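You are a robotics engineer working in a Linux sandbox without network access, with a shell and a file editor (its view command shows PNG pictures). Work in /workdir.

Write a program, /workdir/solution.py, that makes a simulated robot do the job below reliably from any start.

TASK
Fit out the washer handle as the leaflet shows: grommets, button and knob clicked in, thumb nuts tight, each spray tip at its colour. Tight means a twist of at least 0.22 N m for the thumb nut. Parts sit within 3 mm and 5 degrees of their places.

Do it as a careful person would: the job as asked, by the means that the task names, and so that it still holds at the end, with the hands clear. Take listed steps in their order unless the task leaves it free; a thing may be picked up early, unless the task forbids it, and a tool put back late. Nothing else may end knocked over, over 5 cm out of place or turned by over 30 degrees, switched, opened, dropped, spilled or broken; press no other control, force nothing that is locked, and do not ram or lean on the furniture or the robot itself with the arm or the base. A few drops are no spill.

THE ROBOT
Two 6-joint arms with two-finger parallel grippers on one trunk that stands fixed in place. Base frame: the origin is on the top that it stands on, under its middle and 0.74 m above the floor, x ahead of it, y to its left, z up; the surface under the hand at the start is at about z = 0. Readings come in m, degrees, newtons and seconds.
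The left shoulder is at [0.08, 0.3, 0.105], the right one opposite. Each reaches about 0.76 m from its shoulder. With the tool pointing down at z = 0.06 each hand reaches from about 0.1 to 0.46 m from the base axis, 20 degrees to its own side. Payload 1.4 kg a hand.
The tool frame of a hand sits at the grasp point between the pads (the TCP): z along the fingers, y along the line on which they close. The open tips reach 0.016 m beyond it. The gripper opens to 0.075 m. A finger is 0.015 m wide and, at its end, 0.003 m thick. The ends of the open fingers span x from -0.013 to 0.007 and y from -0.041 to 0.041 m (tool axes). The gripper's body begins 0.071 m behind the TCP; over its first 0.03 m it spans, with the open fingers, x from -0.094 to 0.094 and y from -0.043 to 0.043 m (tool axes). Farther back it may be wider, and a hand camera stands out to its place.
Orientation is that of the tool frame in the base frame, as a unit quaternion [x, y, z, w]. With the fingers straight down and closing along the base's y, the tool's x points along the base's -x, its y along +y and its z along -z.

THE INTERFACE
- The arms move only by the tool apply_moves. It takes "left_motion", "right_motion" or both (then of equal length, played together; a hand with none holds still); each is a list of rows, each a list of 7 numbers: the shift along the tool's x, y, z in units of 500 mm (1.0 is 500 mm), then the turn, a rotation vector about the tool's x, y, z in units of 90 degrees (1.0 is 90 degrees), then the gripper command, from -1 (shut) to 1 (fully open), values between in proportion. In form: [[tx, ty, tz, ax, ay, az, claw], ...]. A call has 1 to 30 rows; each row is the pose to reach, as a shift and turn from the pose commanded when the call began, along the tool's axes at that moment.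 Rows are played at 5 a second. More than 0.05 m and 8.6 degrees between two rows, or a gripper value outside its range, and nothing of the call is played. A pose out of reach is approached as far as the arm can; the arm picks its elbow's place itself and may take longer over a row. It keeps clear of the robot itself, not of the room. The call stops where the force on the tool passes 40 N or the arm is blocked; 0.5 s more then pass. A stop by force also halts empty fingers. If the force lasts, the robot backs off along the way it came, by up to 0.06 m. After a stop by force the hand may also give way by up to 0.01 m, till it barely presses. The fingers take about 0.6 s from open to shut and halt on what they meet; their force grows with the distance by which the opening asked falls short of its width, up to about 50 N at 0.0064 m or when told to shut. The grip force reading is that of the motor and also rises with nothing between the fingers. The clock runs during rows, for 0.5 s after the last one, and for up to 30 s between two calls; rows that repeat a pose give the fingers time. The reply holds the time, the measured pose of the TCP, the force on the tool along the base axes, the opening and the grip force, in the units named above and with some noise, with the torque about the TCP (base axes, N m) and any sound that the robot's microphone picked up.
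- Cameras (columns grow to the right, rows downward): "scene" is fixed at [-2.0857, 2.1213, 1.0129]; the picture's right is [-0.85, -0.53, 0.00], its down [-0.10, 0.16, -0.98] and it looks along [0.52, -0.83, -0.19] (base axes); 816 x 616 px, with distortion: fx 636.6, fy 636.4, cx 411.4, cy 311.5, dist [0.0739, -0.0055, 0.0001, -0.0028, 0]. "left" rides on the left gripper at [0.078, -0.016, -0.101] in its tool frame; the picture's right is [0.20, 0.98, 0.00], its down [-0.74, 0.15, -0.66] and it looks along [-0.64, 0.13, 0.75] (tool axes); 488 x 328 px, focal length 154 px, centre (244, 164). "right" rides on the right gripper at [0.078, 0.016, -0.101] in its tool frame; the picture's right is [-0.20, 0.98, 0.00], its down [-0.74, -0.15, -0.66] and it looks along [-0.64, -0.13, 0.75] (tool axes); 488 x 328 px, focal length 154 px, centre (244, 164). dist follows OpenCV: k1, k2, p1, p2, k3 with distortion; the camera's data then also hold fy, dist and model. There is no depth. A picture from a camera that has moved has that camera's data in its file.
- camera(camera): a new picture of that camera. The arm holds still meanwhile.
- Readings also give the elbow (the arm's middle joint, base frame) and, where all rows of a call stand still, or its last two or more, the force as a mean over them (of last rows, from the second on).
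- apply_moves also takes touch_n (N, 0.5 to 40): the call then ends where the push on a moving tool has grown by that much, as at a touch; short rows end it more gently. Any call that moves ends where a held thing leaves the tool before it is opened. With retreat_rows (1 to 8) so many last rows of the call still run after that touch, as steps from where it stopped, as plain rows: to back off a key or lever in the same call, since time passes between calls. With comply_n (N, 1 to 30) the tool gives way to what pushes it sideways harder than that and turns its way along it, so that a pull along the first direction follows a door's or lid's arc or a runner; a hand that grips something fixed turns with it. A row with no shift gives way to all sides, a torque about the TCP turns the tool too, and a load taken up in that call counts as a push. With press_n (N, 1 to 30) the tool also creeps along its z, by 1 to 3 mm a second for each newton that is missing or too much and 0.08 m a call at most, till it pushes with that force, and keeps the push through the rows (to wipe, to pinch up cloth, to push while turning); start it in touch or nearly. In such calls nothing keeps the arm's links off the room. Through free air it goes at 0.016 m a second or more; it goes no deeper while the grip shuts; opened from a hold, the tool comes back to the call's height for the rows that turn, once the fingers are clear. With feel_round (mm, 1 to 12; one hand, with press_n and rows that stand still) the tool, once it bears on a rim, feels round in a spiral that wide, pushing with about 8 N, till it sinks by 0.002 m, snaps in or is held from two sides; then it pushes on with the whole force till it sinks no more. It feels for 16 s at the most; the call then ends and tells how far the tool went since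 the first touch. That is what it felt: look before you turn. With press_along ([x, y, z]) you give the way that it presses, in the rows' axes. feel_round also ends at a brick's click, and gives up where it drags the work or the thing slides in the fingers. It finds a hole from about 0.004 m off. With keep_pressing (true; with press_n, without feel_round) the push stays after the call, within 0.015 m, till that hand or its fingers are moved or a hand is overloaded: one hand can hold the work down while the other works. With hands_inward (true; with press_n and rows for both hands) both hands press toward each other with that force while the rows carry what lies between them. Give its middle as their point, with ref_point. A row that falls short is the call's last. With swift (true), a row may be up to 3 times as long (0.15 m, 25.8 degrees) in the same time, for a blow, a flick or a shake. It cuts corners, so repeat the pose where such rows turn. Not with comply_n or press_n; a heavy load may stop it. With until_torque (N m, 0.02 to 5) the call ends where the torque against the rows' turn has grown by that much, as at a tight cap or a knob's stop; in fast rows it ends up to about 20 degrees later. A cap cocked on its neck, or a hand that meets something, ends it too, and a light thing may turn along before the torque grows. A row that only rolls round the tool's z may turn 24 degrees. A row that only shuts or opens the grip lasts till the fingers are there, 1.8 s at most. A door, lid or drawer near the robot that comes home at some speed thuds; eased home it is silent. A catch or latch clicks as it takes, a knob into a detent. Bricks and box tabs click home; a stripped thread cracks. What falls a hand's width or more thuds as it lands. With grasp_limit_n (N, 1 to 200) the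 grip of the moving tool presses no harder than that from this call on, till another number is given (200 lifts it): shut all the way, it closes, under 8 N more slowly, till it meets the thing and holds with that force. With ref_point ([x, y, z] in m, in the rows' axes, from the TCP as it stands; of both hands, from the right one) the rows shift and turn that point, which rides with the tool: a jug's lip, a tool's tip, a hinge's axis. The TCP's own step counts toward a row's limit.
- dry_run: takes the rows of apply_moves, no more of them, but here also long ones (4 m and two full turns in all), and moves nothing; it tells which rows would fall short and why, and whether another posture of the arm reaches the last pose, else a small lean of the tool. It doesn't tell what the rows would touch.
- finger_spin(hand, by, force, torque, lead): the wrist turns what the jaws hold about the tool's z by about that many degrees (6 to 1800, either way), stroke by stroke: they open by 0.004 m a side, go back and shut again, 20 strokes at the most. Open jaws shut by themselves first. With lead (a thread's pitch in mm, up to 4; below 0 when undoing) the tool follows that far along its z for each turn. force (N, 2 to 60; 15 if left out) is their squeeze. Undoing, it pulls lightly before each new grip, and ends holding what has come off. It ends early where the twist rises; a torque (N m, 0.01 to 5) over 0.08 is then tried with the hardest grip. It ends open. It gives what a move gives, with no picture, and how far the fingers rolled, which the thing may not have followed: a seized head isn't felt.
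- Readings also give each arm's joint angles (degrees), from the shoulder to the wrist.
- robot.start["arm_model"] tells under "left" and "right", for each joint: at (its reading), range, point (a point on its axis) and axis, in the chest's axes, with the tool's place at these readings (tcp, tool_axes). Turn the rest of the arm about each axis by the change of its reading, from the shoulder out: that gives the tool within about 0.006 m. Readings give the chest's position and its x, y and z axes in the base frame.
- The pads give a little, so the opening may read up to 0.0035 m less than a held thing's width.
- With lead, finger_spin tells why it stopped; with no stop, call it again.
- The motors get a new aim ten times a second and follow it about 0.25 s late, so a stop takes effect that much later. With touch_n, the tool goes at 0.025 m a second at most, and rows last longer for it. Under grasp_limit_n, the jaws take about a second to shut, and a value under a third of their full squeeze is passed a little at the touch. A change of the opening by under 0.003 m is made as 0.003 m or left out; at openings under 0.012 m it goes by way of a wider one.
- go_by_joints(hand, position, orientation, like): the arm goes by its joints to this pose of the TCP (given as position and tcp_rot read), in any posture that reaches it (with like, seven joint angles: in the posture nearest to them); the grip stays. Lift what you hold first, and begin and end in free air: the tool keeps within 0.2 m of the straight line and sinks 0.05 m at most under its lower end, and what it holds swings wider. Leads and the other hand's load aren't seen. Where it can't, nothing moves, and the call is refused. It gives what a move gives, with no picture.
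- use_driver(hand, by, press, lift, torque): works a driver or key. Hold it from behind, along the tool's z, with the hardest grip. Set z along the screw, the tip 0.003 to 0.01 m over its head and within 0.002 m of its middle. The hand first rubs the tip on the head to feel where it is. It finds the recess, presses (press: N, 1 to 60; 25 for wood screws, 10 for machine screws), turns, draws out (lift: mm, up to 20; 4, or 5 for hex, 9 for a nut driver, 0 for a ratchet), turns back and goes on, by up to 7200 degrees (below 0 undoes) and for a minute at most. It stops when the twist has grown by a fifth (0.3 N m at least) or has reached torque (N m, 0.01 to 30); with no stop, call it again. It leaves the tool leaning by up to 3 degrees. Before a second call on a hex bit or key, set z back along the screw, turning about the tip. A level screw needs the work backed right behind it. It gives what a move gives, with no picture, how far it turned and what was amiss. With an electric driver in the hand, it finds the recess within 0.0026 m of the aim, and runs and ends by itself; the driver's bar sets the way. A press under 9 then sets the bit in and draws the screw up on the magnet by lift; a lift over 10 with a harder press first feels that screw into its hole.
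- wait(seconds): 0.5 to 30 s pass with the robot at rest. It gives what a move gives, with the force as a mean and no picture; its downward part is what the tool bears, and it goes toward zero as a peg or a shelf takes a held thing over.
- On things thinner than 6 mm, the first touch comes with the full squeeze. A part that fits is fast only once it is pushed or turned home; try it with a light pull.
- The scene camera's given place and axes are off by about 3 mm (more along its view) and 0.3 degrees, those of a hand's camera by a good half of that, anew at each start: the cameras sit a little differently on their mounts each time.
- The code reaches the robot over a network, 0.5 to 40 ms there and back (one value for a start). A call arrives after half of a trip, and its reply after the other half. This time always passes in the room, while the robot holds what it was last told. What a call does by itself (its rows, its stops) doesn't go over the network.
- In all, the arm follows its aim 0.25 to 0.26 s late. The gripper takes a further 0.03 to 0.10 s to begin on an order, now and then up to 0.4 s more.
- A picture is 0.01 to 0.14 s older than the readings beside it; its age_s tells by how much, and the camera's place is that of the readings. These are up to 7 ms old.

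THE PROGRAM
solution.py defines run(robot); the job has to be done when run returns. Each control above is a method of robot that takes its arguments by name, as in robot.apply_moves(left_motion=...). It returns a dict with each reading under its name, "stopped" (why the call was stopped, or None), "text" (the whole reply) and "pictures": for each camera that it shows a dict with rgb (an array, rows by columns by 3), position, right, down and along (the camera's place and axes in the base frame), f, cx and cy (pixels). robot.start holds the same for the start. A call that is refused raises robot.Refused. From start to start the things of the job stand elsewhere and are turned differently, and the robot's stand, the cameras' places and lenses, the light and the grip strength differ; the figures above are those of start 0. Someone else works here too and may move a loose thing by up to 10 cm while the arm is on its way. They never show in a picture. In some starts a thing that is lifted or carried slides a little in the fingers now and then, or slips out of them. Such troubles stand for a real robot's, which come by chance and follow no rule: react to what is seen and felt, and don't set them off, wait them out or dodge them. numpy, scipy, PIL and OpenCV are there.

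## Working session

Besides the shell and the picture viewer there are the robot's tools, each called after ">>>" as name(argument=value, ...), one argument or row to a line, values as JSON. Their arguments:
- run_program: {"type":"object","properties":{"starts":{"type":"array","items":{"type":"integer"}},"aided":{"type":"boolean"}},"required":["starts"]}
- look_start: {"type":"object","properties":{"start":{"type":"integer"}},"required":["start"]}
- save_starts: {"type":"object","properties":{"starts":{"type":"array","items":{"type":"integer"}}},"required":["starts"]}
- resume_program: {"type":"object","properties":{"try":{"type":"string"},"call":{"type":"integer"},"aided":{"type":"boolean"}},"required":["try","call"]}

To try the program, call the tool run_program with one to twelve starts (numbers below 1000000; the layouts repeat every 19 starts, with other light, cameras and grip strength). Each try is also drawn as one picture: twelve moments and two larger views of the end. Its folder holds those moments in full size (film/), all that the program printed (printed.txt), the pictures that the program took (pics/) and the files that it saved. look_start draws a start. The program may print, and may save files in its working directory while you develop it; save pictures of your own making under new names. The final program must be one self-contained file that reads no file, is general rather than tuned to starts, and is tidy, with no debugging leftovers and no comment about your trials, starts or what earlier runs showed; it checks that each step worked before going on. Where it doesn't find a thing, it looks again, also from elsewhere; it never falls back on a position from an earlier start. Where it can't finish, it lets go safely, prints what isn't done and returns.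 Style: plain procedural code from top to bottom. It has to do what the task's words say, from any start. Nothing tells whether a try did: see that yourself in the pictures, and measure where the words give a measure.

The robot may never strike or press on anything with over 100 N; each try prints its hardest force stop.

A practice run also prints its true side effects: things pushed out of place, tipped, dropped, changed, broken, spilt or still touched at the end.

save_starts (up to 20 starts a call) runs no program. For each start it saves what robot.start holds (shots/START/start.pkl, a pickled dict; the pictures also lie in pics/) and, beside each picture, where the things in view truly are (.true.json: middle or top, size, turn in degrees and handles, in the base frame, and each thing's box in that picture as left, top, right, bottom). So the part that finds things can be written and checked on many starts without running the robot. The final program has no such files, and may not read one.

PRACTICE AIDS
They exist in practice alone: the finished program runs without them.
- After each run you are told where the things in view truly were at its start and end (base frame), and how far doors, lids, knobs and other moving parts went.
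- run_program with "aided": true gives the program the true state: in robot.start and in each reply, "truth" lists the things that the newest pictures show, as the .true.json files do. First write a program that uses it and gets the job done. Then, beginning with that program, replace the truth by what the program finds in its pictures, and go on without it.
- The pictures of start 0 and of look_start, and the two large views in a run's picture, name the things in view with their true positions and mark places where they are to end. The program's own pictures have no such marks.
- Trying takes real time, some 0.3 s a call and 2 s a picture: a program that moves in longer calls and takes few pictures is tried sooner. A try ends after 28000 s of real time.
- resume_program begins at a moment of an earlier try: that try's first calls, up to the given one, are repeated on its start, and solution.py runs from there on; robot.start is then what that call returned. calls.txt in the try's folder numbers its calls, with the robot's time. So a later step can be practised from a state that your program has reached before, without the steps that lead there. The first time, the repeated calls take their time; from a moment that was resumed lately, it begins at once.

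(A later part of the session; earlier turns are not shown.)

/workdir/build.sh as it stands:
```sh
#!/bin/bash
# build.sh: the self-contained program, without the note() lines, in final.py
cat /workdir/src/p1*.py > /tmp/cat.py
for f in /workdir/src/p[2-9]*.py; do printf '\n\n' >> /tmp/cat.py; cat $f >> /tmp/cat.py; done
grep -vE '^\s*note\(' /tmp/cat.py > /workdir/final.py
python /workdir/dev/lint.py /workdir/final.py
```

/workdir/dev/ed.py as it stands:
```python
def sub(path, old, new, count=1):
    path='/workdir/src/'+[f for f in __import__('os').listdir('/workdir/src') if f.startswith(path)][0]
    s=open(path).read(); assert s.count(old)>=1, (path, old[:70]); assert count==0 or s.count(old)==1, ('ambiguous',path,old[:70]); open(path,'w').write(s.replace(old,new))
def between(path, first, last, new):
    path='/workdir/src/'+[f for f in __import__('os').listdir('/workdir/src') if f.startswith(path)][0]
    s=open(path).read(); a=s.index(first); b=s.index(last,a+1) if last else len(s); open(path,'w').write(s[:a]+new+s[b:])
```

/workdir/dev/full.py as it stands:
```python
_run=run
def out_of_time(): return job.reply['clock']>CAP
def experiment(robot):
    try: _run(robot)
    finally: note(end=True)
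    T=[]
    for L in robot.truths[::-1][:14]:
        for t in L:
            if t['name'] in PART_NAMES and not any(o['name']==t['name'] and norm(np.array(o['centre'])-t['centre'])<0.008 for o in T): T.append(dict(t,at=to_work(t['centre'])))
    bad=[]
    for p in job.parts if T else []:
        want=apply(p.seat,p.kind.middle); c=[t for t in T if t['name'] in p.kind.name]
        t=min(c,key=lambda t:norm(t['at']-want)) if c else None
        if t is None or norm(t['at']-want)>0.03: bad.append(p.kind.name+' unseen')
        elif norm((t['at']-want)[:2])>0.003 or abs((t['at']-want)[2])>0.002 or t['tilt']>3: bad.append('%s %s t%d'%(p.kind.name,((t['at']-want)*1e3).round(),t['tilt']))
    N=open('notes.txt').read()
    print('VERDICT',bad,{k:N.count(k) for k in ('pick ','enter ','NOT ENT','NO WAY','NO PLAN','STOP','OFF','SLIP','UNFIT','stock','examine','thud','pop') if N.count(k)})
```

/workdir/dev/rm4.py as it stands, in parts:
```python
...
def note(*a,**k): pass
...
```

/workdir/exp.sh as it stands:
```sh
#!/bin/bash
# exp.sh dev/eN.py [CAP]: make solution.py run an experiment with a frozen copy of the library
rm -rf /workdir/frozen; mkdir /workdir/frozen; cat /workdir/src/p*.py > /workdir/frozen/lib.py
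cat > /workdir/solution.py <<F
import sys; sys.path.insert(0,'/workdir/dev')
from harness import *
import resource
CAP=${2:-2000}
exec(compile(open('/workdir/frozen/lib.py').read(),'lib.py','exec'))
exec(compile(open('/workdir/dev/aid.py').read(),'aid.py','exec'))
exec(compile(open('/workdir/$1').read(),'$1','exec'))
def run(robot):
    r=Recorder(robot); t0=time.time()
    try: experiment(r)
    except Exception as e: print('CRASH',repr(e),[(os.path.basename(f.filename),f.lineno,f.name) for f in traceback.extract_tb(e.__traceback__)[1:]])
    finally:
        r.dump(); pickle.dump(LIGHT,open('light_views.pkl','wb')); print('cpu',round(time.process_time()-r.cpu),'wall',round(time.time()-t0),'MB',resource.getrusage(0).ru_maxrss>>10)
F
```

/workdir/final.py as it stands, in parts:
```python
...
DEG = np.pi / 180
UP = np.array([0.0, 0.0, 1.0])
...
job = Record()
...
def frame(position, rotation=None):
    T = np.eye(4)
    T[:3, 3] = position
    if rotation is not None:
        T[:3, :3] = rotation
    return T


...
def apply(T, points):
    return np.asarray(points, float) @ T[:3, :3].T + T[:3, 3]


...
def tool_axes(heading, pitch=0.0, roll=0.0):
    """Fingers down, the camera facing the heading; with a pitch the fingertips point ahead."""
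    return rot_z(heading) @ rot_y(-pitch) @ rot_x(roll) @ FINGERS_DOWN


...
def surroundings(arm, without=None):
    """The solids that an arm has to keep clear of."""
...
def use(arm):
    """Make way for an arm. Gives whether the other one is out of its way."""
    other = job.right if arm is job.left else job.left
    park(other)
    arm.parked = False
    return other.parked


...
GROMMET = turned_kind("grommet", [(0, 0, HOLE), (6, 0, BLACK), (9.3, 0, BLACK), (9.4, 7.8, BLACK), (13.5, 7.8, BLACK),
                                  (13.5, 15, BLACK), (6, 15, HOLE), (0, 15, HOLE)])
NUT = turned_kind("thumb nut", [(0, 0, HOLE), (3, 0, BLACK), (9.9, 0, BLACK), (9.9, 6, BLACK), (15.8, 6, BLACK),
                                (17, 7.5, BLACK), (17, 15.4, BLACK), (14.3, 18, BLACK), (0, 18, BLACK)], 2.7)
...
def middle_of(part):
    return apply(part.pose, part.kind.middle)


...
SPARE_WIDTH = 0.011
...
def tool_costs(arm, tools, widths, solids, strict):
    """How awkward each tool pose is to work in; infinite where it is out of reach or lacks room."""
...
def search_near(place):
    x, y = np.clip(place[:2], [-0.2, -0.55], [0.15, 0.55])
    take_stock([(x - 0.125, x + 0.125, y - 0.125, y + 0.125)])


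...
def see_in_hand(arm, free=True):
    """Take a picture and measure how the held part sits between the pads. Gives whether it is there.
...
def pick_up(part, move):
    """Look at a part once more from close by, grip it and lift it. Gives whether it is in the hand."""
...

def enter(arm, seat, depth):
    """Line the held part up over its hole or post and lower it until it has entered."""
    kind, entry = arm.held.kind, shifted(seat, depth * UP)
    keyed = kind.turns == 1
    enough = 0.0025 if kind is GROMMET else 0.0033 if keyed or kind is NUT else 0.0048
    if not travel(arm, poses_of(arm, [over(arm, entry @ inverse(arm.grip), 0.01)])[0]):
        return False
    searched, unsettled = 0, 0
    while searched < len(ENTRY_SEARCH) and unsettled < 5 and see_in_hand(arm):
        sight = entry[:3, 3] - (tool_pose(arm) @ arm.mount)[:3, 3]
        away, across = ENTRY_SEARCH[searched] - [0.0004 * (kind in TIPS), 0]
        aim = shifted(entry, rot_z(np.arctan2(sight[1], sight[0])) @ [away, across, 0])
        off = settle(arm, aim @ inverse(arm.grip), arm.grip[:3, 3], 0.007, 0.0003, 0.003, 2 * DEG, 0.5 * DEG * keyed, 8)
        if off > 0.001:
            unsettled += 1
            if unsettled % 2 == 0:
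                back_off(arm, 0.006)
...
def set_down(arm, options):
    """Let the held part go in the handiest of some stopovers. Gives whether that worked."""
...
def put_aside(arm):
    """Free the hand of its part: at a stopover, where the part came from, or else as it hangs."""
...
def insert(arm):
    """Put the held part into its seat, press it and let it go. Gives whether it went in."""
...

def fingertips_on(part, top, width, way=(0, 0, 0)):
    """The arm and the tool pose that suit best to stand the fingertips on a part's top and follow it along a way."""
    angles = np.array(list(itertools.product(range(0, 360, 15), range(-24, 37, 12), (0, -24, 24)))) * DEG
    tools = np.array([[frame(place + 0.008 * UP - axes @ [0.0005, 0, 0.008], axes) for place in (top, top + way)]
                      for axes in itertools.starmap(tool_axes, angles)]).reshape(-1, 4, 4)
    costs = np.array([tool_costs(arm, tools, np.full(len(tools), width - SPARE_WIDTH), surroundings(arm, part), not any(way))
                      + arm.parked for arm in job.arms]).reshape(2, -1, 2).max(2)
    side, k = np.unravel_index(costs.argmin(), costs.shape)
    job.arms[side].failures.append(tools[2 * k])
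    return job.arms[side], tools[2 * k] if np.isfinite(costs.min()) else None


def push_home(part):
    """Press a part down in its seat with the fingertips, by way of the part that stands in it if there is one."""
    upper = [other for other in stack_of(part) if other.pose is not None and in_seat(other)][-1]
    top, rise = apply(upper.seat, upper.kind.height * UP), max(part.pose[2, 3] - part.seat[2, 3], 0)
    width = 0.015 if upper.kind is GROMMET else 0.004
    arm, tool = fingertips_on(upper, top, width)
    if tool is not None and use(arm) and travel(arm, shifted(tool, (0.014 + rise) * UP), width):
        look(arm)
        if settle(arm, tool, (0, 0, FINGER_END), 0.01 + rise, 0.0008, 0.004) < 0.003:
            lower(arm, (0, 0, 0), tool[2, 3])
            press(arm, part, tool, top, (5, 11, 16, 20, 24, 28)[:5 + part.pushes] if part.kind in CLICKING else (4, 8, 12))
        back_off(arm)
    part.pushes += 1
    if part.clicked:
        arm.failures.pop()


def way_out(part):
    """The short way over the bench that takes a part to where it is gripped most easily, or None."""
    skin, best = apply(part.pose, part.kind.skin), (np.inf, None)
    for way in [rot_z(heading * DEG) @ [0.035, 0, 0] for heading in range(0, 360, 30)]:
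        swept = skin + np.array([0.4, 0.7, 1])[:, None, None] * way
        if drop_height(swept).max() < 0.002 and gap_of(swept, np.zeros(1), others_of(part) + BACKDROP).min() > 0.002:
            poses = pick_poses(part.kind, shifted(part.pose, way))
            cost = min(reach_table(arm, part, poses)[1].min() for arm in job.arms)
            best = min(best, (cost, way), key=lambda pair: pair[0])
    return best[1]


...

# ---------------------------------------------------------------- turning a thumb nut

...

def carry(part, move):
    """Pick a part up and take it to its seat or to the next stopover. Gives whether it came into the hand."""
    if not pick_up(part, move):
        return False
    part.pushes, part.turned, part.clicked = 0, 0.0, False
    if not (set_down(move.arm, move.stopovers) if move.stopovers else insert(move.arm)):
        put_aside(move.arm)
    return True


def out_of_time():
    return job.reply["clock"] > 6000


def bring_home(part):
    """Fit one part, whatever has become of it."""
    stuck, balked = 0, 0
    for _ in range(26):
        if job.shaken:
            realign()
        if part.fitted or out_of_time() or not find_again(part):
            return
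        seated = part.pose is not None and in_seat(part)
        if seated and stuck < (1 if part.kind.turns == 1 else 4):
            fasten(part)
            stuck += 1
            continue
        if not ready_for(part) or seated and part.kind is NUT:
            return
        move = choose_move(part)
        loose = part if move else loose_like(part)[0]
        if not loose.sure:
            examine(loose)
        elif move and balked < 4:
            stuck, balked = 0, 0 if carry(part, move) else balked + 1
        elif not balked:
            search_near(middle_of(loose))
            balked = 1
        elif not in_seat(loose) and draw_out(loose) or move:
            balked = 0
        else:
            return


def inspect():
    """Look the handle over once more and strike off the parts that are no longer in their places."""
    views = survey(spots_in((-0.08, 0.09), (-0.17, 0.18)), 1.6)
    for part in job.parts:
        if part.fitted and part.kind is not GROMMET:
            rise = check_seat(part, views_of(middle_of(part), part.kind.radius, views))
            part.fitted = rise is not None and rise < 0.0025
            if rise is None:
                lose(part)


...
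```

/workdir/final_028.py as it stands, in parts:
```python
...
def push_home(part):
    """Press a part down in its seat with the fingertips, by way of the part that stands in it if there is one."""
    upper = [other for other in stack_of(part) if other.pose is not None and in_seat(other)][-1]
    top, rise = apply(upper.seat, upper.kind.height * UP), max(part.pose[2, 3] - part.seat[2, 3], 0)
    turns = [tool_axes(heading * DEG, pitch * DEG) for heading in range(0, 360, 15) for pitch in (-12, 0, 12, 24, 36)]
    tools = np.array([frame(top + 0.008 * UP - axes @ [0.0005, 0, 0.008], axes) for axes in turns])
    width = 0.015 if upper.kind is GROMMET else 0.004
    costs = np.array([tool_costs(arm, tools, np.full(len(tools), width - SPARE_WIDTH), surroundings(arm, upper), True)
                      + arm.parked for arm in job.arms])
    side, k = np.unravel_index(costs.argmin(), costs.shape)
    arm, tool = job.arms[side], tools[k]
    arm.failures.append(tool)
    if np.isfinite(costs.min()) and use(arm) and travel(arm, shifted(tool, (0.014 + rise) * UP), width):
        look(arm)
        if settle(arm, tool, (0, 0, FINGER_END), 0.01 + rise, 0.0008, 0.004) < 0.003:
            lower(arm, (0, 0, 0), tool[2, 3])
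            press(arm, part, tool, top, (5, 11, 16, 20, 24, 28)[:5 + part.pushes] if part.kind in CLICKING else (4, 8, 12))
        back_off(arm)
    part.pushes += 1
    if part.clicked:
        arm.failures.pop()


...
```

```bash
cd /workdir/dev; python - <<'E'
from ed import *
between('p7','def fingertips_on(','def push_home(','')
between('p7','def way_out(','# ---------------------------------------------------------------- turning a thumb nut','')
sub('p7','''    width = 0.015 if upper.kind is GROMMET else 0.004
    arm, tool = fingertips_on(upper, top, width)
    if tool is not None and use(arm)''','''    turns = [tool_axes(heading * DEG, pitch * DEG) for heading in range(0, 360, 15) for pitch in (-12, 0, 12, 24, 36)]
    tools = np.array([frame(top + 0.008 * UP - axes @ [0.0005, 0, 0.008], axes) for axes in turns])
    width = 0.015 if upper.kind is GROMMET else 0.004
    costs = np.array([tool_costs(arm, tools, np.full(len(tools), width - SPARE_WIDTH), surroundings(arm, upper), True)
                      + arm.parked for arm in job.arms])
    side, k = np.unravel_index(costs.argmin(), costs.shape)
    arm, tool = job.arms[side], tools[k]
    arm.failures.append(tool)
    if np.isfinite(costs.min()) and use(arm)''')
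sub('p7','''def enter(arm, seat, depth):''','''def needs_new_grip(arm):
    """Whether a nut sits so near the pads' edge that it could swivel on its stud, which no picture would tell."""
    part = arm.held
    ahead, _, out = apply(arm.grip, 0.0115 * UP)
    poor = part.kind is NUT and part.regrips < 2 and (ahead > 0.0038 or out > 0.013)
    part.regrips += poor
    note(*["REGRIP %.1f %.1f" % (ahead * 1e3, out * 1e3)] * int(poor))
    return poor


def enter(arm, seat, depth):''')
sub('p7','unsettled < 5 and see_in_hand(arm):','unsettled < 5 and see_in_hand(arm) and not needs_new_grip(arm):')
between('p8','def carry(','def out_of_time','''def carry(part, move):
    """Pick a part up and take it to its seat or to the next stopover."""
    arm = move.arm
    if pick_up(part, move):
        part.pushes, part.turned, part.clicked = 0, 0.0, False
        if not (set_down(arm, move.stopovers) if move.stopovers else insert(arm)):
            put_aside(arm)


''')
sub('p8','''    stuck, balked = 0, 0
    for _ in range(26):''','''    stuck, searched = 0, False
    for _ in range(22):''')
between('p8','        elif move and balked < 4:','def inspect','''        elif move:
            stuck = 0
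            carry(part, move)
        elif not searched:
            search_near(middle_of(loose))
            searched = True
        else:
            return


''')
E
cd ..; ./build.sh; diff final_028.py final.py; ./exp.sh dev/full.py 2600
```

```text
unused globals []
attributes never read set()
2433 lines; longer than 130: []
1779c1779
<                    sure=False, pushes=0, turned=0.0, clicked=False, fitted=False, failures=0)
---
>                    sure=False, pushes=0, regrips=0, turned=0.0, clicked=False, fitted=False, failures=0)
1984a1985,1989
>     if kind.turns == 1 and fit.share < 0.4 and part.regrips < 2:
>         # A bracket has turned in the closing jaws.
>         part.regrips, part.sure = part.regrips + 1, False
>         let_go(arm)
>         return False
1999a2005,2013
> def needs_new_grip(arm):
>     """Whether a nut sits so near the pads' edge that it could swivel on its stud, which no picture would tell."""
>     part = arm.held
>     ahead, _, out = apply(arm.grip, 0.0115 * UP)
>     poor = part.kind is NUT and part.regrips < 2 and (ahead > 0.0038 or out > 0.013)
>     part.regrips += poor
>     return poor
> 
> 
2008c2022
<     while searched < len(ENTRY_SEARCH) and unsettled < 5 and see_in_hand(arm):
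---
>     while searched < len(ENTRY_SEARCH) and unsettled < 5 and see_in_hand(arm) and not needs_new_grip(arm):
2357,2358c2371,2372
<     stuck = 0
<     for attempt in range(20):
---
>     stuck, searched = 0, False
>     for _ in range(22):
2363c2377,2378
<         if part.pose is not None and in_seat(part) and stuck < (1 if part.kind.turns == 1 else 4):
---
>         seated = part.pose is not None and in_seat(part)
>         if seated and stuck < (1 if part.kind.turns == 1 else 4):
2367c2382
<         if not ready_for(part):
---
>         if not ready_for(part) or seated and part.kind is NUT:
2370,2379c2385,2388
<         if move is None:
<             other = loose_like(part)[0]
<             if other.sure and attempt > 2:
<                 return
<             search_near(middle_of(other)) if other.sure else examine(other)
<         elif not part.sure:
<             examine(part)
<         elif part.kind is NUT and stuck:
<             return
<         else:
---
>         loose = part if move else loose_like(part)[0]
>         if not loose.sure:
>             examine(loose)
>         elif move:
2381a2391,2395
>         elif not searched:
>             search_near(middle_of(loose))
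>             searched = True
>         else:
>             return
```

>>> run_program(
  starts=[110,111,112,102,101,105,109,130,131,108],
  aided=true,
)

```text
start 110: the program ran to its end; ended at 1311 s after 940 calls; force stops 0; side effects: none; picture: runs/032_start110/film.png
truly, at the start (base frame, m): washer handle middle [0.339, -0.01, 0.037], turned -90.0 degrees; spray tip middle [0.302, -0.383, 0.029], turned -39.0 degrees; spray tip middle [0.41, -0.35, 0.033], turned -90.0 degrees; spray tip middle [0.392, -0.398, 0.029], turned -144.0 degrees; hose hook middle [0.157, 0.228, 0.028], turned 1.0 degrees; gun holder middle [0.449, 0.282, 0.038], turned 161.0 degrees; tip cleaner middle [0.34, -0.289, 0.033], turned -57.0 degrees; grommet middle [0.291, -0.296, 0.02], turned 106.0 degrees; grommet middle [0.338, -0.248, 0.02], turned 6.0 degrees; grommet middle [0.398, -0.295, 0.02], turned 111.0 degrees; grommet middle [0.468, -0.317, 0.02], turned -127.0 degrees; thumb nut middle [0.2, 0.416, 0.021], turned -30.0 degrees; thumb nut middle [0.328, 0.412, 0.021], turned -42.0 degrees; stop button middle [0.403, 0.407, 0.024], turned -21.0 degrees; soap knob middle [0.486, 0.38, 0.021], turned 148.0 degrees; orange t-shirt middle [0.616, -0.384, 0.046], its own corners (two of the hem, then the upper outer ends) [[0.518, -0.341, 0.002], [0.55, -0.36, 0.001], [0.52, -0.424, 0.03], [0.52, -0.409, 0.004]], the middle of its top edge [0.675, -0.405, 0.079], 12% lying open
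truly, at the end (base frame, m): washer handle middle [0.337, -0.009, 0.037], turned -91.0 degrees; spray tip middle [0.374, 0.09, 0.055], turned 80.0 degrees; spray tip middle [0.374, 0.041, 0.055], turned -48.0 degrees; spray tip middle [0.373, -0.01, 0.055], turned -93.0 degrees; spray tip middle [0.372, -0.059, 0.055], turned -102.0 degrees; spray tip middle [0.372, -0.109, 0.055], turned -42.0 degrees; hose hook middle [0.287, 0.137, 0.073], turned -91.0 degrees; gun holder middle [0.275, -0.153, 0.072], turned -91.0 degrees; tip cleaner middle [0.272, -0.074, 0.049], turned -20.0 degrees; grommet middle [0.372, -0.109, 0.047], turned -91.0 degrees; grommet middle [0.373, -0.059, 0.047], turned -171.0 degrees; thumb nut middle [0.255, 0.137, 0.063], turned 168.0 degrees; thumb nut middle [0.252, -0.153, 0.063], turned 172.0 degrees; folded orange t-shirt middle [0.198, -0.415, -0.189], turned 179.0 degrees; blue tray middle [0.195, 0.43, -0.196], turned -90.0 degrees; mat middle [0.195, -0.33, -0.205], turned -180.0 degrees
All parts are fitted.
VERDICT [] {'pick ': 17, 'enter ': 24, 'OFF': 8, 'SLIP': 1, 'stock': 1, 'examine': 1}
cpu 51 wall 2968 MB 224

start 111: the program ran to its end; ended at 1651 s after 1162 calls; force stops 0; side effects: none; picture: runs/032_start111/film.png
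truly, at the start (base frame, m): washer handle middle [0.339, 0.09, 0.037], turned -90.0 degrees; spray tip middle [0.316, -0.28, 0.029], turned 70.0 degrees; spray tip middle [0.41, -0.25, 0.033], turned -90.0 degrees; spray tip middle [0.124, -0.25, 0.017], turned 75.0 degrees; spray tip middle [0.36, -0.25, 0.033], turned -90.0 degrees; spray tip middle [0.26, -0.25, 0.033], turned -90.0 degrees; hose hook middle [0.152, 0.487, 0.028], turned 0.0 degrees; gun holder middle [0.383, 0.35, 0.038], turned -90.0 degrees; tip cleaner middle [0.347, -0.215, 0.033], turned -2.0 degrees; grommet middle [0.147, -0.125, 0.008], turned 152.0 degrees; grommet middle [0.278, -0.191, 0.02], turned -149.0 degrees; grommet middle [0.335, -0.17, 0.02], turned -90.0 degrees; grommet middle [0.422, -0.195, 0.02], turned -179.0 degrees; grommet middle [0.473, -0.177, 0.02], turned 138.0 degrees; thumb nut middle [0.29, 0.43, 0.021], turned -90.0 degrees; stop button middle [0.318, 0.495, 0.024], turned 133.0 degrees
truly, at the end (base frame, m): washer handle middle [0.338, 0.091, 0.037], turned -90.0 degrees; spray tip middle [0.375, 0.19, 0.055], turned 83.0 degrees; spray tip middle [0.375, 0.14, 0.055], turned -35.0 degrees; spray tip middle [0.374, 0.091, 0.055], turned -125.0 degrees; spray tip middle [0.374, 0.041, 0.055], turned -54.0 degrees; spray tip middle [0.374, -0.01, 0.055], turned -52.0 degrees; hose hook middle [0.287, 0.236, 0.073], turned -90.0 degrees; gun holder middle [0.277, -0.053, 0.072], turned -90.0 degrees; tip cleaner middle [0.274, 0.025, 0.049], turned -10.0 degrees; grommet middle [0.374, -0.009, 0.047], turned 162.0 degrees; grommet middle [0.375, 0.141, 0.047], turned -118.0 degrees; grommet middle [0.375, 0.191, 0.047], turned -46.0 degrees; grommet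 middle [0.374, 0.041, 0.047], turned -108.0 degrees; grommet middle [0.374, 0.091, 0.047], turned -112.0 degrees; thumb nut middle [0.255, 0.236, 0.063], turned -13.0 degrees; thumb nut middle [0.254, -0.054, 0.063], turned 120.0 degrees
All parts are fitted.
VERDICT [] {'pick ': 24, 'enter ': 26, 'NOT ENT': 2, 'OFF': 2, 'SLIP': 2, 'stock': 2, 'examine': 10}
cpu 91 wall 3593 MB 368

start 112: the program ran to its end; ended at 1487 s after 1005 calls; force stops 0; side effects: none; picture: runs/032_start112/film.png
truly, at the start (base frame, m): washer handle middle [0.339, 0.09, 0.037], turned -90.0 degrees; spray tip middle [0.332, -0.293, 0.023], turned -179.0 degrees; spray tip middle [0.423, -0.279, 0.029], turned -74.0 degrees; spray tip middle [0.376, -0.293, 0.029], turned -41.0 degrees; hose hook middle [0.202, 0.484, 0.04], turned -95.0 degrees; gun holder middle [0.437, 0.411, 0.038], turned -30.0 degrees; grommet middle [0.361, -0.219, 0.02], turned -80.0 degrees; grommet middle [0.387, -0.162, 0.02], turned 75.0 degrees; grommet middle [0.455, -0.17, 0.02], turned -90.0 degrees; thumb nut middle [0.19, 0.372, 0.021], turned -29.0 degrees; thumb nut middle [0.29, 0.43, 0.021], turned -90.0 degrees; stop button middle [0.34, 0.44, 0.024], turned -55.0 degrees; soap knob middle [0.4, 0.509, 0.021], turned -159.0 degrees; orange t-shirt middle [0.616, -0.284, 0.046], its own corners (two of the hem, then the upper outer ends) [[0.518, -0.241, 0.002], [0.55, -0.26, 0.001], [0.52, -0.324, 0.03], [0.52, -0.309, 0.004]], the middle of its top edge [0.675, -0.305, 0.079], 12% lying open; handle board middle [0.335, 0.09, 0.016], turned -90.0 degrees; handle panel leaflet middle [0.617, 0.105, 0.133], turned -90.0 degrees
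truly, at the end (base frame, m): washer handle middle [0.337, 0.093, 0.037], turned -90.0 degrees; spray tip middle [0.374, 0.142, 0.055], turned -168.0 degrees; spray tip middle [0.374, 0.092, 0.055], turned -21.0 degrees; spray tip middle [0.373, -0.008, 0.055], turned -63.0 degrees; hose hook middle [0.287, 0.238, 0.073], turned -90.0 degrees; gun holder middle [0.275, -0.051, 0.072], turned -90.0 degrees; grommet middle [0.373, -0.007, 0.047], turned 135.0 degrees; grommet middle [0.373, 0.043, 0.047], turned 130.0 degrees; thumb nut middle [0.254, 0.238, 0.063], turned -119.0 degrees; soap knob middle [0.274, 0.093, 0.056], turned 130.0 degrees; blue tray middle [0.195, 0.53, -0.196], turned -90.0 degrees
All parts are fitted.
VERDICT [] {'pick ': 22, 'enter ': 21, 'OFF': 2, 'UNFIT': 1, 'stock': 1, 'examine': 7}
cpu 117 wall 3399 MB 436

start 102: the program ran to its end; ended at 1470 s after 1058 calls; force stops 0; side effects: none; picture: runs/032_start102/film.png
truly, at the start (base frame, m): washer handle middle [0.339, 0.09, 0.037], turned -90.0 degrees; spray tip middle [0.302, -0.21, 0.029], turned -11.0 degrees; spray tip middle [0.382, -0.22, 0.029], turned -49.0 degrees; spray tip middle [0.161, -0.261, 0.017], turned 5.0 degrees; spray tip middle [0.34, -0.295, 0.029], turned 10.0 degrees; hose hook middle [0.204, 0.39, 0.04], turned -99.0 degrees; gun holder middle [0.368, 0.52, 0.038], turned 177.0 degrees; tip cleaner middle [0.406, -0.308, 0.033], turned -125.0 degrees; grommet middle [0.335, -0.17, 0.02], turned -90.0 degrees; grommet middle [0.392, -0.144, 0.02], turned -4.0 degrees; grommet middle [0.455, -0.17, 0.02], turned -90.0 degrees; thumb nut middle [0.212, 0.46, 0.021], turned -156.0 degrees; thumb nut middle [0.294,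 0.537, 0.016], turned 178.0 degrees; stop button middle [0.326, 0.422, 0.024], turned 103.0 degrees; soap knob middle [0.418, 0.333, 0.021], turned 37.0 degrees; orange t-shirt middle [0.616, -0.284, 0.046], its own corners (two of the hem, then the upper outer ends) [[0.518, -0.241, 0.002], [0.55, -0.26, 0.001], [0.52, -0.324, 0.03], [0.52, -0.309, 0.004]], the middle of its top edge [0.675, -0.305, 0.079], 12% lying open
truly, at the end (base frame, m): washer handle middle [0.337, 0.09, 0.037], turned -90.0 degrees; spray tip middle [0.374, 0.19, 0.055], turned 30.0 degrees; spray tip middle [0.374, 0.14, 0.055], turned -75.0 degrees; spray tip middle [0.373, 0.089, 0.055], turned 179.0 degrees; spray tip middle [0.373, 0.04, 0.055], turned 55.0 degrees; hose hook middle [0.286, 0.236, 0.073], turned -90.0 degrees; grommet middle [0.373, -0.01, 0.047], turned -53.0 degrees; grommet middle [0.374, 0.19, 0.047], turned -43.0 degrees; grommet middle [0.374, 0.14, 0.047], turned -29.0 degrees; grommet middle [0.373, 0.09, 0.047], turned -41.0 degrees; grommet middle [0.373, 0.04, 0.047], turned -70.0 degrees; thumb nut middle [0.254, 0.236, 0.063], turned 121.0 degrees; stop button middle [0.274, 0.156, 0.048], turned 55.0 degrees; soap knob middle [0.273, 0.091, 0.056], turned -15.0 degrees; blue tray middle [0.195, 0.53, -0.196], turned -90.0 degrees; folded orange t-shirt middle [0.193, -0.321, -0.17], turned -179.0 degrees
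All parts are fitted.
VERDICT ['stop button unseen', 'soap knob unseen'] {'pick ': 21, 'enter ': 33, 'NOT ENT': 1, 'OFF': 4, 'SLIP': 3, 'stock': 1, 'examine': 6}
cpu 72 wall 3270 MB 571

start 101: the program ran to its end; ended at 1363 s after 953 calls; force stops 0; side effects: none; picture: runs/032_start101/film.png
truly, at the start (base frame, m): washer handle middle [0.339, 0.09, 0.037], turned -90.0 degrees; spray tip middle [0.332, -0.291, 0.029], turned -64.0 degrees; spray tip middle [0.396, -0.296, 0.029], turned -59.0 degrees; spray tip middle [0.163, -0.288, 0.017], turned -66.0 degrees; spray tip middle [0.36, -0.25, 0.033], turned -90.0 degrees; hose hook middle [0.289, 0.507, 0.04], turned 62.0 degrees; gun holder middle [0.487, 0.506, 0.038], turned 95.0 degrees; tip cleaner middle [0.467, -0.332, 0.019], turned 9.0 degrees; grommet middle [0.15, -0.23, 0.008], turned -50.0 degrees; grommet middle [0.275, -0.17, 0.02], turned -90.0 degrees; grommet middle [0.335, -0.17, 0.02], turned -90.0 degrees; grommet middle [0.395, -0.17, 0.02], turned -90.0 degrees; grommet middle [0.479, -0.169, 0.02], turned -143.0 degrees; thumb nut middle [0.212, 0.378, 0.021], turned 162.0 degrees; thumb nut middle [0.31, 0.41, 0.021], turned 25.0 degrees; stop button middle [0.378, 0.433, 0.024], turned -116.0 degrees
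truly, at the end (base frame, m): washer handle middle [0.338, 0.091, 0.037], turned -90.0 degrees; spray tip middle [0.375, 0.191, 0.055], turned -5.0 degrees; spray tip middle [0.374, 0.141, 0.055], turned 2.0 degrees; spray tip middle [0.374, 0.091, 0.055], turned 130.0 degrees; spray tip middle [0.374, 0.041, 0.055], turned -52.0 degrees; spray tip middle [0.374, -0.009, 0.055], turned -63.0 degrees; hose hook middle [0.287, 0.236, 0.073], turned -91.0 degrees; gun holder middle [0.277, -0.053, 0.072], turned -90.0 degrees; grommet middle [0.374, -0.009, 0.047], turned -20.0 degrees; grommet middle [0.375, 0.091, 0.047], turned -65.0 degrees; grommet middle [0.375, 0.141, 0.047], turned -62.0 degrees; grommet middle [0.374, 0.041, 0.047], turned -162.0 degrees; thumb nut middle [0.255, 0.236, 0.063], turned 125.0 degrees; thumb nut middle [0.254, -0.054, 0.063], turned -105.0 degrees; soap knob middle [0.275, 0.091, 0.056], turned -146.0 degrees; folded orange t-shirt middle [0.193, -0.321, -0.17], turned -179.0 degrees
All parts are fitted.
VERDICT ['soap knob unseen'] {'pick ': 17, 'enter ': 25, 'OFF': 5, 'SLIP': 1, 'UNFIT': 3, 'stock': 1, 'examine': 3}
cpu 82 wall 3104 MB 428

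start 105: the program ran to its end; ended at 1358 s after 936 calls; force stops 0; side effects: none; picture: runs/032_start105/film.png
truly, at the start (base frame, m): washer handle middle [0.339, 0.19, 0.037], turned -90.0 degrees; spray tip middle [0.418, -0.195, 0.029], turned 166.0 degrees; spray tip middle [0.36, -0.15, 0.033], turned -90.0 degrees; hose hook middle [0.105, 0.487, 0.028], turned -89.0 degrees; gun holder middle [0.416, 0.47, 0.038], turned 86.0 degrees; tip cleaner middle [0.389, -0.245, 0.021], turned -57.0 degrees; grommet middle [0.335, -0.07, 0.02], turned -90.0 degrees; grommet middle [0.395, -0.07, 0.02], turned -90.0 degrees; grommet middle [0.474, -0.047, 0.02], turned 5.0 degrees; thumb nut middle [0.205, 0.573, 0.021], turned -38.0 degrees; thumb nut middle [0.318, 0.581, 0.021], turned -173.0 degrees; stop button middle [0.402, 0.632, 0.013], turned 53.0 degrees; soap knob middle [0.504, 0.508, 0.016], turned 30.0 degrees; handle board middle [0.335, 0.19, 0.016], turned -90.0 degrees; handle panel leaflet middle [0.615, 0.19, 0.133], turned -90.0 degrees; orange t-shirt middle [0.616, -0.184, 0.046], its own corners (two of the hem, then the upper outer ends) [[0.518, -0.141, 0.002], [0.55, -0.16, 0.001], [0.52, -0.224, 0.03], [0.52, -0.209, 0.004]], the middle of its top edge [0.675, -0.205, 0.079], 12% lying open
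truly, at the end (base frame, m): washer handle middle [0.338, 0.191, 0.037], turned -90.0 degrees; spray tip middle [0.374, 0.241, 0.055], turned -143.0 degrees; spray tip middle [0.374, 0.191, 0.055], turned -34.0 degrees; spray tip middle [0.375, 0.141, 0.055], turned -64.0 degrees; spray tip middle [0.374, 0.091, 0.055], turned -48.0 degrees; hose hook middle [0.287, 0.336, 0.073], turned -90.0 degrees; gun holder middle [0.276, 0.047, 0.072], turned -90.0 degrees; tip cleaner middle [0.274, 0.125, 0.049], turned -10.0 degrees; grommet middle [0.374, 0.091, 0.047], turned -96.0 degrees; grommet middle [0.374, 0.141, 0.047], turned -52.0 degrees; grommet middle [0.374, 0.191, 0.047], turned -54.0 degrees; grommet middle [0.374, 0.241, 0.047], turned -73.0 degrees; thumb nut middle [0.254, 0.336, 0.063], turned -117.0 degrees; soap knob middle [0.274, 0.191, 0.056], turned 23.0 degrees; handle board middle [0.335, 0.19, 0.016], turned -90.0 degrees; blue tray middle [0.195, 0.63, -0.196], turned -90.0 degrees
All parts are fitted.
VERDICT ['stop button unseen', 'soap knob unseen'] {'pick ': 20, 'enter ': 22, 'OFF': 2, 'SLIP': 1, 'UNFIT': 2, 'stock': 1, 'examine': 5}
cpu 80 wall 3016 MB 580

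start 109: the program ran to its end; ended at 1589 s after 1036 calls; force stops 0; side effects: none; picture: runs/032_start109/film.png
truly, at the start (base frame, m): washer handle middle [0.339, 0.04, 0.037], turned -90.0 degrees; spray tip middle [0.301, -0.266, 0.029], turned 60.0 degrees; spray tip middle [0.417, -0.347, 0.029], turned 87.0 degrees; spray tip middle [0.352, -0.344, 0.029], turned 64.0 degrees; hose hook middle [0.196, 0.305, 0.04], turned 103.0 degrees; gun holder middle [0.3, 0.434, 0.038], turned 90.0 degrees; tip cleaner middle [0.365, -0.389, 0.033], turned 11.0 degrees; grommet middle [0.352, -0.214, 0.02], turned -90.0 degrees; grommet middle [0.412, -0.241, 0.02], turned -159.0 degrees; grommet middle [0.485, -0.242, 0.02], turned 42.0 degrees; thumb nut middle [0.187, 0.406, 0.021], turned 176.0 degrees; thumb nut middle [0.29, 0.38, 0.021], turned -90.0 degrees; stop button middle [0.377, 0.428, 0.024], turned 119.0 degrees; soap knob middle [0.537, 0.314, 0.009], turned -140.0 degrees; orange t-shirt middle [0.616, -0.334, 0.046], its own corners (two of the hem, then the upper outer ends) [[0.518, -0.291, 0.002], [0.55, -0.31, 0.001], [0.52, -0.374, 0.03], [0.52, -0.359, 0.004]], the middle of its top edge [0.675, -0.355, 0.079], 12% lying open; handle board middle [0.335, 0.04, 0.016], turned -90.0 degrees
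truly, at the end (base frame, m): washer handle middle [0.338, 0.042, 0.037], turned -90.0 degrees; hose hook middle [0.287, 0.188, 0.073], turned -90.0 degrees; gun holder middle [0.276, -0.102, 0.072], turned -91.0 degrees; grommet middle [0.374, -0.058, 0.047], turned -72.0 degrees; grommet middle [0.374, 0.042, 0.047], turned -63.0 degrees; grommet middle [0.374, 0.092, 0.047], turned -63.0 degrees; grommet middle [0.374, -0.008, 0.047], turned -131.0 degrees; grommet middle [0.375, 0.142, 0.047], turned 72.0 degrees; thumb nut middle [0.254, -0.103, 0.063], turned 13.0 degrees; stop button middle [0.275, 0.107, 0.048], turned 51.0 degrees; soap knob middle [0.274, 0.042, 0.056], turned 12.0 degrees; folded orange t-shirt middle [0.193, -0.371, -0.17], turned -179.0 degrees; blue tray middle [0.195, 0.48, -0.196], turned -90.0 degrees; folded orange t-shirt middle [0.198, -0.365, -0.189], turned 179.0 degrees; orange t-shirt middle [0.616, -0.334, 0.046], its own corners (two of the hem, then the upper outer ends) [[0.518, -0.291, 0.002], [0.55, -0.31, 0.001], [0.52, -0.374, 0.03], [0.52, -0.359, 0.004]], the middle of its top edge [0.675, -0.355, 0.079], 12% lying open; mat middle [0.195, -0.28, -0.205], turned -180.0 degrees
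All parts are fitted.
VERDICT ['soap knob unseen'] {'pick ': 20, 'enter ': 23, 'OFF': 3, 'SLIP': 1, 'UNFIT': 23, 'stock': 5, 'examine': 5}
cpu 82 wall 3354 MB 458

start 130: the program ran to its end; ended at 1979 s after 1206 calls; force stops 0; side effects: none; picture: runs/032_start130/film.png
truly, at the start (base frame, m): washer handle middle [0.339, 0.09, 0.037], turned -90.0 degrees; spray tip middle [0.316, -0.28, 0.029], turned 70.0 degrees; spray tip middle [0.41, -0.25, 0.033], turned -90.0 degrees; spray tip middle [0.124, -0.25, 0.017], turned 75.0 degrees; spray tip middle [0.36, -0.25, 0.033], turned -90.0 degrees; spray tip middle [0.26, -0.25, 0.033], turned -90.0 degrees; hose hook middle [0.152, 0.487, 0.028], turned 0.0 degrees; gun holder middle [0.383, 0.35, 0.038], turned -90.0 degrees; tip cleaner middle [0.347, -0.215, 0.033], turned -2.0 degrees; grommet middle [0.147, -0.125, 0.008], turned 152.0 degrees; grommet middle [0.278, -0.191, 0.02], turned -149.0 degrees; grommet middle [0.335, -0.17, 0.02], turned -90.0 degrees; grommet middle [0.422, -0.195, 0.02], turned -179.0 degrees; grommet middle [0.473, -0.177, 0.02], turned 138.0 degrees; thumb nut middle [0.29, 0.43, 0.021], turned -90.0 degrees; stop button middle [0.318, 0.495, 0.024], turned 133.0 degrees
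truly, at the end (base frame, m): washer handle middle [0.337, 0.092, 0.037], turned -90.0 degrees; spray tip middle [0.374, 0.192, 0.055], turned 61.0 degrees; spray tip middle [0.375, 0.142, 0.055], turned -44.0 degrees; spray tip middle [0.374, 0.092, 0.055], turned 109.0 degrees; spray tip middle [0.373, 0.042, 0.055], turned -52.0 degrees; spray tip middle [0.373, -0.008, 0.055], turned -67.0 degrees; hose hook middle [0.287, 0.238, 0.073], turned -90.0 degrees; gun holder middle [0.276, -0.052, 0.072], turned -90.0 degrees; tip cleaner middle [0.273, 0.027, 0.049], turned -13.0 degrees; grommet middle [0.373, -0.008, 0.047], turned 132.0 degrees; grommet middle [0.374, 0.142, 0.047], turned -99.0 degrees; grommet middle [0.374, 0.192, 0.047], turned -42.0 degrees; grommet middle [0.374, 0.042, 0.047], turned -153.0 degrees; grommet middle [0.374, 0.092, 0.047], turned -169.0 degrees; thumb nut middle [0.255, 0.238, 0.063], turned 60.0 degrees; thumb nut middle [0.253, -0.052, 0.063], turned 118.0 degrees
All parts are fitted.
VERDICT [] {'pick ': 42, 'enter ': 23, 'STOP': 1, 'OFF': 2, 'SLIP': 1, 'UNFIT': 1, 'stock': 2, 'examine': 28}
cpu 199 wall 4088 MB 372

start 131: the program ran to its end; ended at 1430 s after 955 calls; force stops 0; side effects: none; picture: runs/032_start131/film.png
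truly, at the start (base frame, m): washer handle middle [0.339, 0.09, 0.037], turned -90.0 degrees; spray tip middle [0.332, -0.293, 0.023], turned -179.0 degrees; spray tip middle [0.423, -0.279, 0.029], turned -74.0 degrees; spray tip middle [0.376, -0.293, 0.029], turned -41.0 degrees; hose hook middle [0.202, 0.484, 0.04], turned -95.0 degrees; gun holder middle [0.437, 0.411, 0.038], turned -30.0 degrees; grommet middle [0.361, -0.219, 0.02], turned -80.0 degrees; grommet middle [0.387, -0.162, 0.02], turned 75.0 degrees; grommet middle [0.455, -0.17, 0.02], turned -90.0 degrees; thumb nut middle [0.19, 0.372, 0.021], turned -29.0 degrees; thumb nut middle [0.29, 0.43, 0.021], turned -90.0 degrees; stop button middle [0.34, 0.44, 0.024], turned -55.0 degrees; soap knob middle [0.4, 0.509, 0.021], turned -159.0 degrees; orange t-shirt middle [0.616, -0.284, 0.046], its own corners (two of the hem, then the upper outer ends) [[0.518, -0.241, 0.002], [0.55, -0.26, 0.001], [0.52, -0.324, 0.03], [0.52, -0.309, 0.004]], the middle of its top edge [0.675, -0.305, 0.079], 12% lying open; handle board middle [0.335, 0.09, 0.016], turned -90.0 degrees; handle panel leaflet middle [0.617, 0.105, 0.133], turned -90.0 degrees
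truly, at the end (base frame, m): washer handle middle [0.338, 0.091, 0.037], turned -90.0 degrees; hose hook middle [0.287, 0.236, 0.073], turned -90.0 degrees; grommet middle [0.375, -0.009, 0.047], turned -164.0 degrees; grommet middle [0.375, 0.041, 0.047], turned 132.0 degrees; grommet middle [0.375, 0.091, 0.047], turned 118.0 degrees; grommet middle [0.375, 0.141, 0.047], turned -52.0 degrees; thumb nut middle [0.255, 0.236, 0.063], turned -119.0 degrees; stop button middle [0.275, 0.156, 0.048], turned -106.0 degrees; soap knob middle [0.275, 0.091, 0.056], turned 136.0 degrees; blue tray middle [0.195, 0.53, -0.196], turned -90.0 degrees; folded orange t-shirt middle [0.193, -0.321, -0.17], turned -179.0 degrees; folded orange t-shirt middle [0.198, -0.315, -0.189], turned 179.0 degrees
All parts are fitted.
VERDICT ['soap knob unseen'] {'pick ': 20, 'enter ': 20, 'OFF': 5, 'UNFIT': 2, 'stock': 2, 'examine': 5}
cpu 112 wall 3220 MB 446

start 108: the program ran to its end; ended at 2295 s after 1572 calls; force stops 0; side effects: none; picture: runs/032_start108/film.png
truly, at the start (base frame, m): washer handle middle [0.339, 0.19, 0.037], turned -90.0 degrees; spray tip middle [0.345, -0.197, 0.029], turned -119.0 degrees; spray tip middle [0.41, -0.15, 0.033], turned -90.0 degrees; spray tip middle [0.382, -0.196, 0.029], turned -2.0 degrees; hose hook middle [0.252, 0.452, 0.04], turned 88.0 degrees; gun holder middle [0.468, 0.61, 0.038], turned 83.0 degrees; tip cleaner middle [0.484, -0.178, 0.033], turned -169.0 degrees; grommet middle [0.335, -0.07, 0.02], turned -90.0 degrees; grommet middle [0.409, -0.055, 0.02], turned 134.0 degrees; grommet middle [0.455, -0.07, 0.02], turned -90.0 degrees; thumb nut middle [0.222, 0.596, 0.021], turned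 -92.0 degrees; thumb nut middle [0.304, 0.589, 0.021], turned 118.0 degrees; stop button middle [0.351, 0.658, 0.012], turned 129.0 degrees; soap knob middle [0.489, 0.515, 0.021], turned -167.0 degrees; handle board middle [0.335, 0.19, 0.016], turned -90.0 degrees; handle panel leaflet middle [0.615, 0.201, 0.133], turned -89.0 degrees
truly, at the end (base frame, m): washer handle middle [0.337, 0.191, 0.037], turned -90.0 degrees; spray tip middle [0.373, 0.291, 0.055], turned -26.0 degrees; spray tip middle [0.41, -0.15, 0.033], turned -90.0 degrees; spray tip middle [0.374, 0.192, 0.055], turned -47.0 degrees; spray tip middle [0.374, 0.141, 0.055], turned 34.0 degrees; spray tip middle [0.374, 0.092, 0.055], turned -57.0 degrees; hose hook middle [0.286, 0.336, 0.073], turned -90.0 degrees; gun holder middle [0.276, 0.047, 0.072], turned -90.0 degrees; tip cleaner middle [0.273, 0.126, 0.049], turned 174.0 degrees; grommet middle [0.374, 0.191, 0.047], turned 48.0 degrees; grommet middle [0.374, 0.091, 0.047], turned 127.0 degrees; grommet middle [0.374, 0.141, 0.047], turned 16.0 degrees; grommet middle [0.373, 0.291, 0.047], turned -177.0 degrees; grommet middle [0.432, 0.206, 0.025], turned 139.0 degrees; thumb nut middle [0.254, 0.046, 0.063], turned 112.0 degrees; thumb nut middle [0.253, 0.336, 0.063], turned 64.0 degrees
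Not done: grommet, yellow spray tip.
VERDICT ['grommet unseen', 'soap knob unseen', 'yellow spray tip unseen'] {'pick ': 33, 'enter ': 34, 'NOT ENT': 4, 'NO PLAN': 5, 'STOP': 3, 'OFF': 17, 'SLIP': 13, 'UNFIT': 4, 'stock': 5, 'examine': 21}
cpu 173 wall 5166 MB 463
```

```bash
cd /workdir; head -42 runs/032_start108/notes.txt | cut -c1-700
```

```text
#69 v24 wide wide UNFIT 9 0.00 stock 24 missing []
#159 v45 pick grommet left 2.1 lean16 0.91 [0.2 0.3 -0.1] e [-0.7 0.5 -0.6] w23.5 grip 0.83 [-0.1 0.1 -0.1] hand 0.78 hand 0.76 OFF 1.5 hand 0.74 hand 0.71 [-0.0 0.0 2.8] 1 SLIP enter [0.2 0.5 -0.4] t1.4 hand 0.71 hand 0.73 enter [-0.9 -0.6 -0.5] t2.2 hand 0.66 hand 0.64 enter [0.6 -0.2 -0.7] t0.7 hand 0.62 hand 0.62 enter [-0.8 0.9 1.6] t0.9 hand 0.64 hand 0.56 enter [-0.6 -0.7 -0.9] t0.5 hand 0.64 hand 0.53 enter [-2.3 -0.4 -0.9] t0.6 hand 0.63 hand 0.59 enter [0.5 0.3 -1.3] t0.4 hand 0.59 hand 0.57 enter [-0.3 -0.8 -1.3] t0.4 NOT ENTERED 1.1 down 1 0.0 [-176.8 -106.6 1.9] t12 0.3 hand 0.53
#165 v48 realign 3 [0.2 -0.1] -0.10
#172 v50 examine grommet 0.83 [-180.6 -100.8 7.6] t1
#197 v55 pick grommet left 1.0 lean1 0.78 [-0.4 1.1 -0.0] e [-0.6 0.8 0.1] w23.5 grip 0.77 [0.1 -0.3 -0.0] hand 0.75 hand 0.86 hand 0.70 enter [0.9 -0.9 -4.0] t0.8 2:-1.3
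#209 v57 seen1 0.78 [0.1 0.0 0.7] t1 push 5:0.8 11:-0.7 16:-1.6 snap0 20:-2.7
#209 v57 == grommet True 316
#240 v62 pick grommet left 1.3 lean8 0.85 [0.3 0.4 -0.1] e [-0.0 0.9 -2.1] w22.6 grip 0.79 [0.0 -0.1 -0.1] hand 0.76 hand 0.75 hand 0.66 [0.2 0.1 0.6] 1 enter [0.4 -0.1 -3.0] t1.3 2:2.3
#250 v67 seen1 0.91 [-1.8 0.5 3.8] t17 seen2 0.91 [-1.7 -0.0 3.6] t18 examine grommet 0.89 [60.6 50.2 50.1] t17
#331 v78 pick grommet left 3.1 lean24 0.89 [0.0 0.5 -0.1] e [0.2 -0.1 -2.9] w23.4 grip 0.75 [0.3 -0.1 -0.0] hand 0.73 hand 0.64 [0.2 0.1 0.6] 0 OFF 1.9 hand 0.78 [0.1 0.1 0.6] 0 hand 0.77 [0.3 0.1 1.9] 1 enter [3.0 -0.7 8.2] t0.9 hand 0.76 [0.3 0.0 1.9] 1 OFF 1.9 hand 0.69 [0.2 0.0 1.8] 1 OFF 1.1 hand 0.80 [0.0 -0.1 3.5] 1 SLIP OFF 1.9 hand 0.72 OFF 1.8 NOT ENTERED 8.3 down 0 0.0 [-176.8 -106.6 1.9] t12 0.6 hand 0.76 [0.2 -0.2 0.9] 0
#338 v81 realign 3 [0.1 0.4] 0.07
#342 v83 examine grommet 0.84 [-178.4 -105.4 7.2] t0
#368 v88 pick grommet left 1.1 lean0 0.78 [-0.1 -0.0 -0.0] e [-0.2 0.3 0.5] w23.6 grip 0.71 [-0.1 0.2 -0.1] hand 0.73 hand 0.79 hand 0.74 [0.1 0.1 -5.5] 0 SLIP enter [-1.2 -0.6 -4.7] t1.4 2:1.2
#369 v89 seen1 0.69 [-0.0 0.0 2.4] t0
#373 v91 seen2 0.76 [0.0 -0.0 1.0] t1
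#377 v93 seen2 0.75 [0.1 0.1 0.9] t1
#381 v95 seen2 0.62 [0.0 0.1 1.3] t0
#413 v104 pick grommet left 1.7 lean0 0.71 [0.3 0.4 -0.0] e [-0.2 1.0 0.8] w25.7 grip 0.40 [0.6 0.5 0.1] hand 0.41 [0.1 0.0 0.7] 0 hand 0.42 [0.1 0.1 0.6] 0 hand 0.41 [0.1 0.1 0.6] 0 enter [-1.0 0.2 0.2] t0.3 hand 0.42 [0.1 0.0 0.6] 0 hand 0.42 [0.1 0.1 0.7] 0 enter [-1.5 -0.6 0.2] t0.6 hand 0.40 hand 0.41 [0.2 0.1 0.8] 0 enter [-0.0 0.1 -5.1] t0.6 2:0.5
#414 v105 seen1 0.67 [-0.0 0.0 0.6] t0
#423 v109 seen2 0.57 [0.0 0.0 11.4] t0 examine grommet 0.60 [59.6 49.8 47.7] t0
#427 v111 seen2 0.75 [-0.0 -0.0 0.7] t0
#436 v115 seen2 0.62 [-0.2 0.1 10.4] t1 examine grommet 0.78 [58.0 49.6 62.2] t5
#449 v118 pick grommet left 1.5 lean8 0.79 [-0.0 0.4 -0.1] e [-0.2 0.3 -1.0] w21.5 grip 0.79 [-0.1 -0.0 -0.1] hand 0.20 GONE
#455 v120 examine grommet 0.90 [-25.4 -286.3 19.2] t0
#527 v129 pick grommet left 1.7 lean8 0.90 [0.2 -0.0 -0.1] e [-0.0 0.4 1.2] w24.1 grip 0.80 [-0.1 -0.4 -0.0] STOP stopped in row 1 (left hand): the held thing left the tool; the commanded pose is now the measured one hand 0.78 hand 0.77 [0.1 0.2 6.2] 1 SLIP OFF 7.3 hand 0.65 [0.1 0.2 0.9] 0 OFF 6.8 hand 0.65 [0.1 0.2 0.9] 0 OFF 4.8 hand 0.74 [0.1 0.2 1.0] 0 OFF 5.2 hand 0.62 [0.1 0.2 0.9] 0 OFF 7.2 NOT ENTERED 1.4 down 0 0.0 [-176.8 -106.6 1.9] t12 0.4 STOP stopped in row 9 (left hand): the held thing left the tool; the commanded pose is now the measured one hand 0.68 [0.1 0.5 -6.8] 1 SLIP
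#534 v132 realign 3 [-0.0 -0.4] -0.05
#538 v134 wide examine grommet 0.82 [-177.4 -105.7 7.8] t0
#602 v143 pick grommet left 1.3 lean0 0.78 [-0.1 0.5 -0.0] e [0.0 1.0 0.7] w23.8 grip 0.77 [0.1 -0.7 -0.0] hand 0.77 hand 0.85 [0.3 0.2 7.9] 1 SLIP OFF 6.2 hand 0.36 [-0.0 0.4 0.7] 1 OFF 9.2 hand 0.46 [-0.3 0.5 5.1] 1 SLIP OFF 9.8 hand 0.46 [-0.4 0.6 5.1] 1 SLIP OFF 9.8 hand 0.49 [-0.3 0.4 5.5] 1 SLIP OFF 9.5 NOT ENTERED 1.7 down 0 0.0 [-176.0 -104.9 3.8] t24 3.2 hand 0.34 [-0.6 -0.5 -0.3] 1
#609 v146 realign 3 [0.5 0.0] 0.05
#617 v148 examine grommet 0.87 [-181.3 -106.3 7.2] t0
#675 v160 pick grommet left 1.5 lean0 0.80 [-0.2 -0.5 -0.0] e [-0.1 0.8 0.7] w23.6 grip 0.78 [-0.1 -0.1 -0.1] hand 0.77 hand 0.77 OFF 1.2 hand 0.56 hand 0.67 [0.6 -0.2 1.6] 0 enter [-1.7 3.1 8.8] t0.4 hand 0.62 [0.4 -0.2 1.4] 1 hand 0.51 enter [-6.1 3.2 4.8] t0.4 hand 0.56 [0.3 -0.2 0.6] 0 hand 0.58 [-0.3 -0.2 -7.0] 0 SLIP enter [-1.4 1.4 -1.6] t0.4 hand 0.54 [-0.1 -0.2 -4.3] 0 SLIP STOP stopped in row 3 (left hand): the held thing left the tool; the commanded pose is now the measured one hand 0.76 [0.4 0.0 0.7] 0 enter [-0.8 0.3 -4.4] t0.3 2:-0.0
#676 v161 seen1 0.84 [0.0 0.0 2.1] t0 == grommet False 859
#704 v166 pick grommet left 1.1 lean8 0.87 [-0.0 -0.1 -0.0] e [-0.1 -0.7 -0.6] w23.6 grip 0.84 [-0.1 -0.5 -0.0] hand 0.85 hand 0.81 [-0.1 0.2 -5.7] 1 SLIP hand 0.85 [0.0 -0.3 2.6] 1 SLIP enter [-1.3 0.3 -4.1] t0.8 2:0.4
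#717 v168 seen1 0.72 [0.1 -0.0 0.6] t1 push 5:0.4 11:-0.9 16:-1.7 snap2 20:-3.2
#717 v168 == grommet True 905
#723 v171 pick grommet left 1.0 lean5 0.38 [-2.8 0.5 -0.2] examine grommet 0.56 [67.9 58.7 55.1] t6
#742 v174 pick grommet left 1.8 lean6 0.65 [-2.8 -3.2 -0.0] e [-0.2 -0.5 -1.0] w23.6 grip 0.24 [-0.0 -2.7 -0.1] hand 0.26 GONE
#747 v176 examine grommet 0.93 [60.3 49.8 48.2] t1
#772 v181 pick grommet left 2.0 lean1 0.65 [-0.1 0.1 -0.0] e [-0.6 0.2 -0.1] w25.9 grip 0.84 [-0.3 0.1 -0.0] hand 0.78 hand 0.88 hand 0.80 enter [-0.2 -0.0 -4.6] t0.5 2:-1.1
#785 v183 seen1 0.76 [0.1 -0.0 0.6] t1 push 5:1.6 11:-1.8 snap3 16:-2.9
#785 v183 == grommet True 995
#791 v186 pick grommet left 2.7 lean9 0.18 [2.1 -1.9 0.3] examine grommet 0.37 [63.5 61.9 61.6] t132
```

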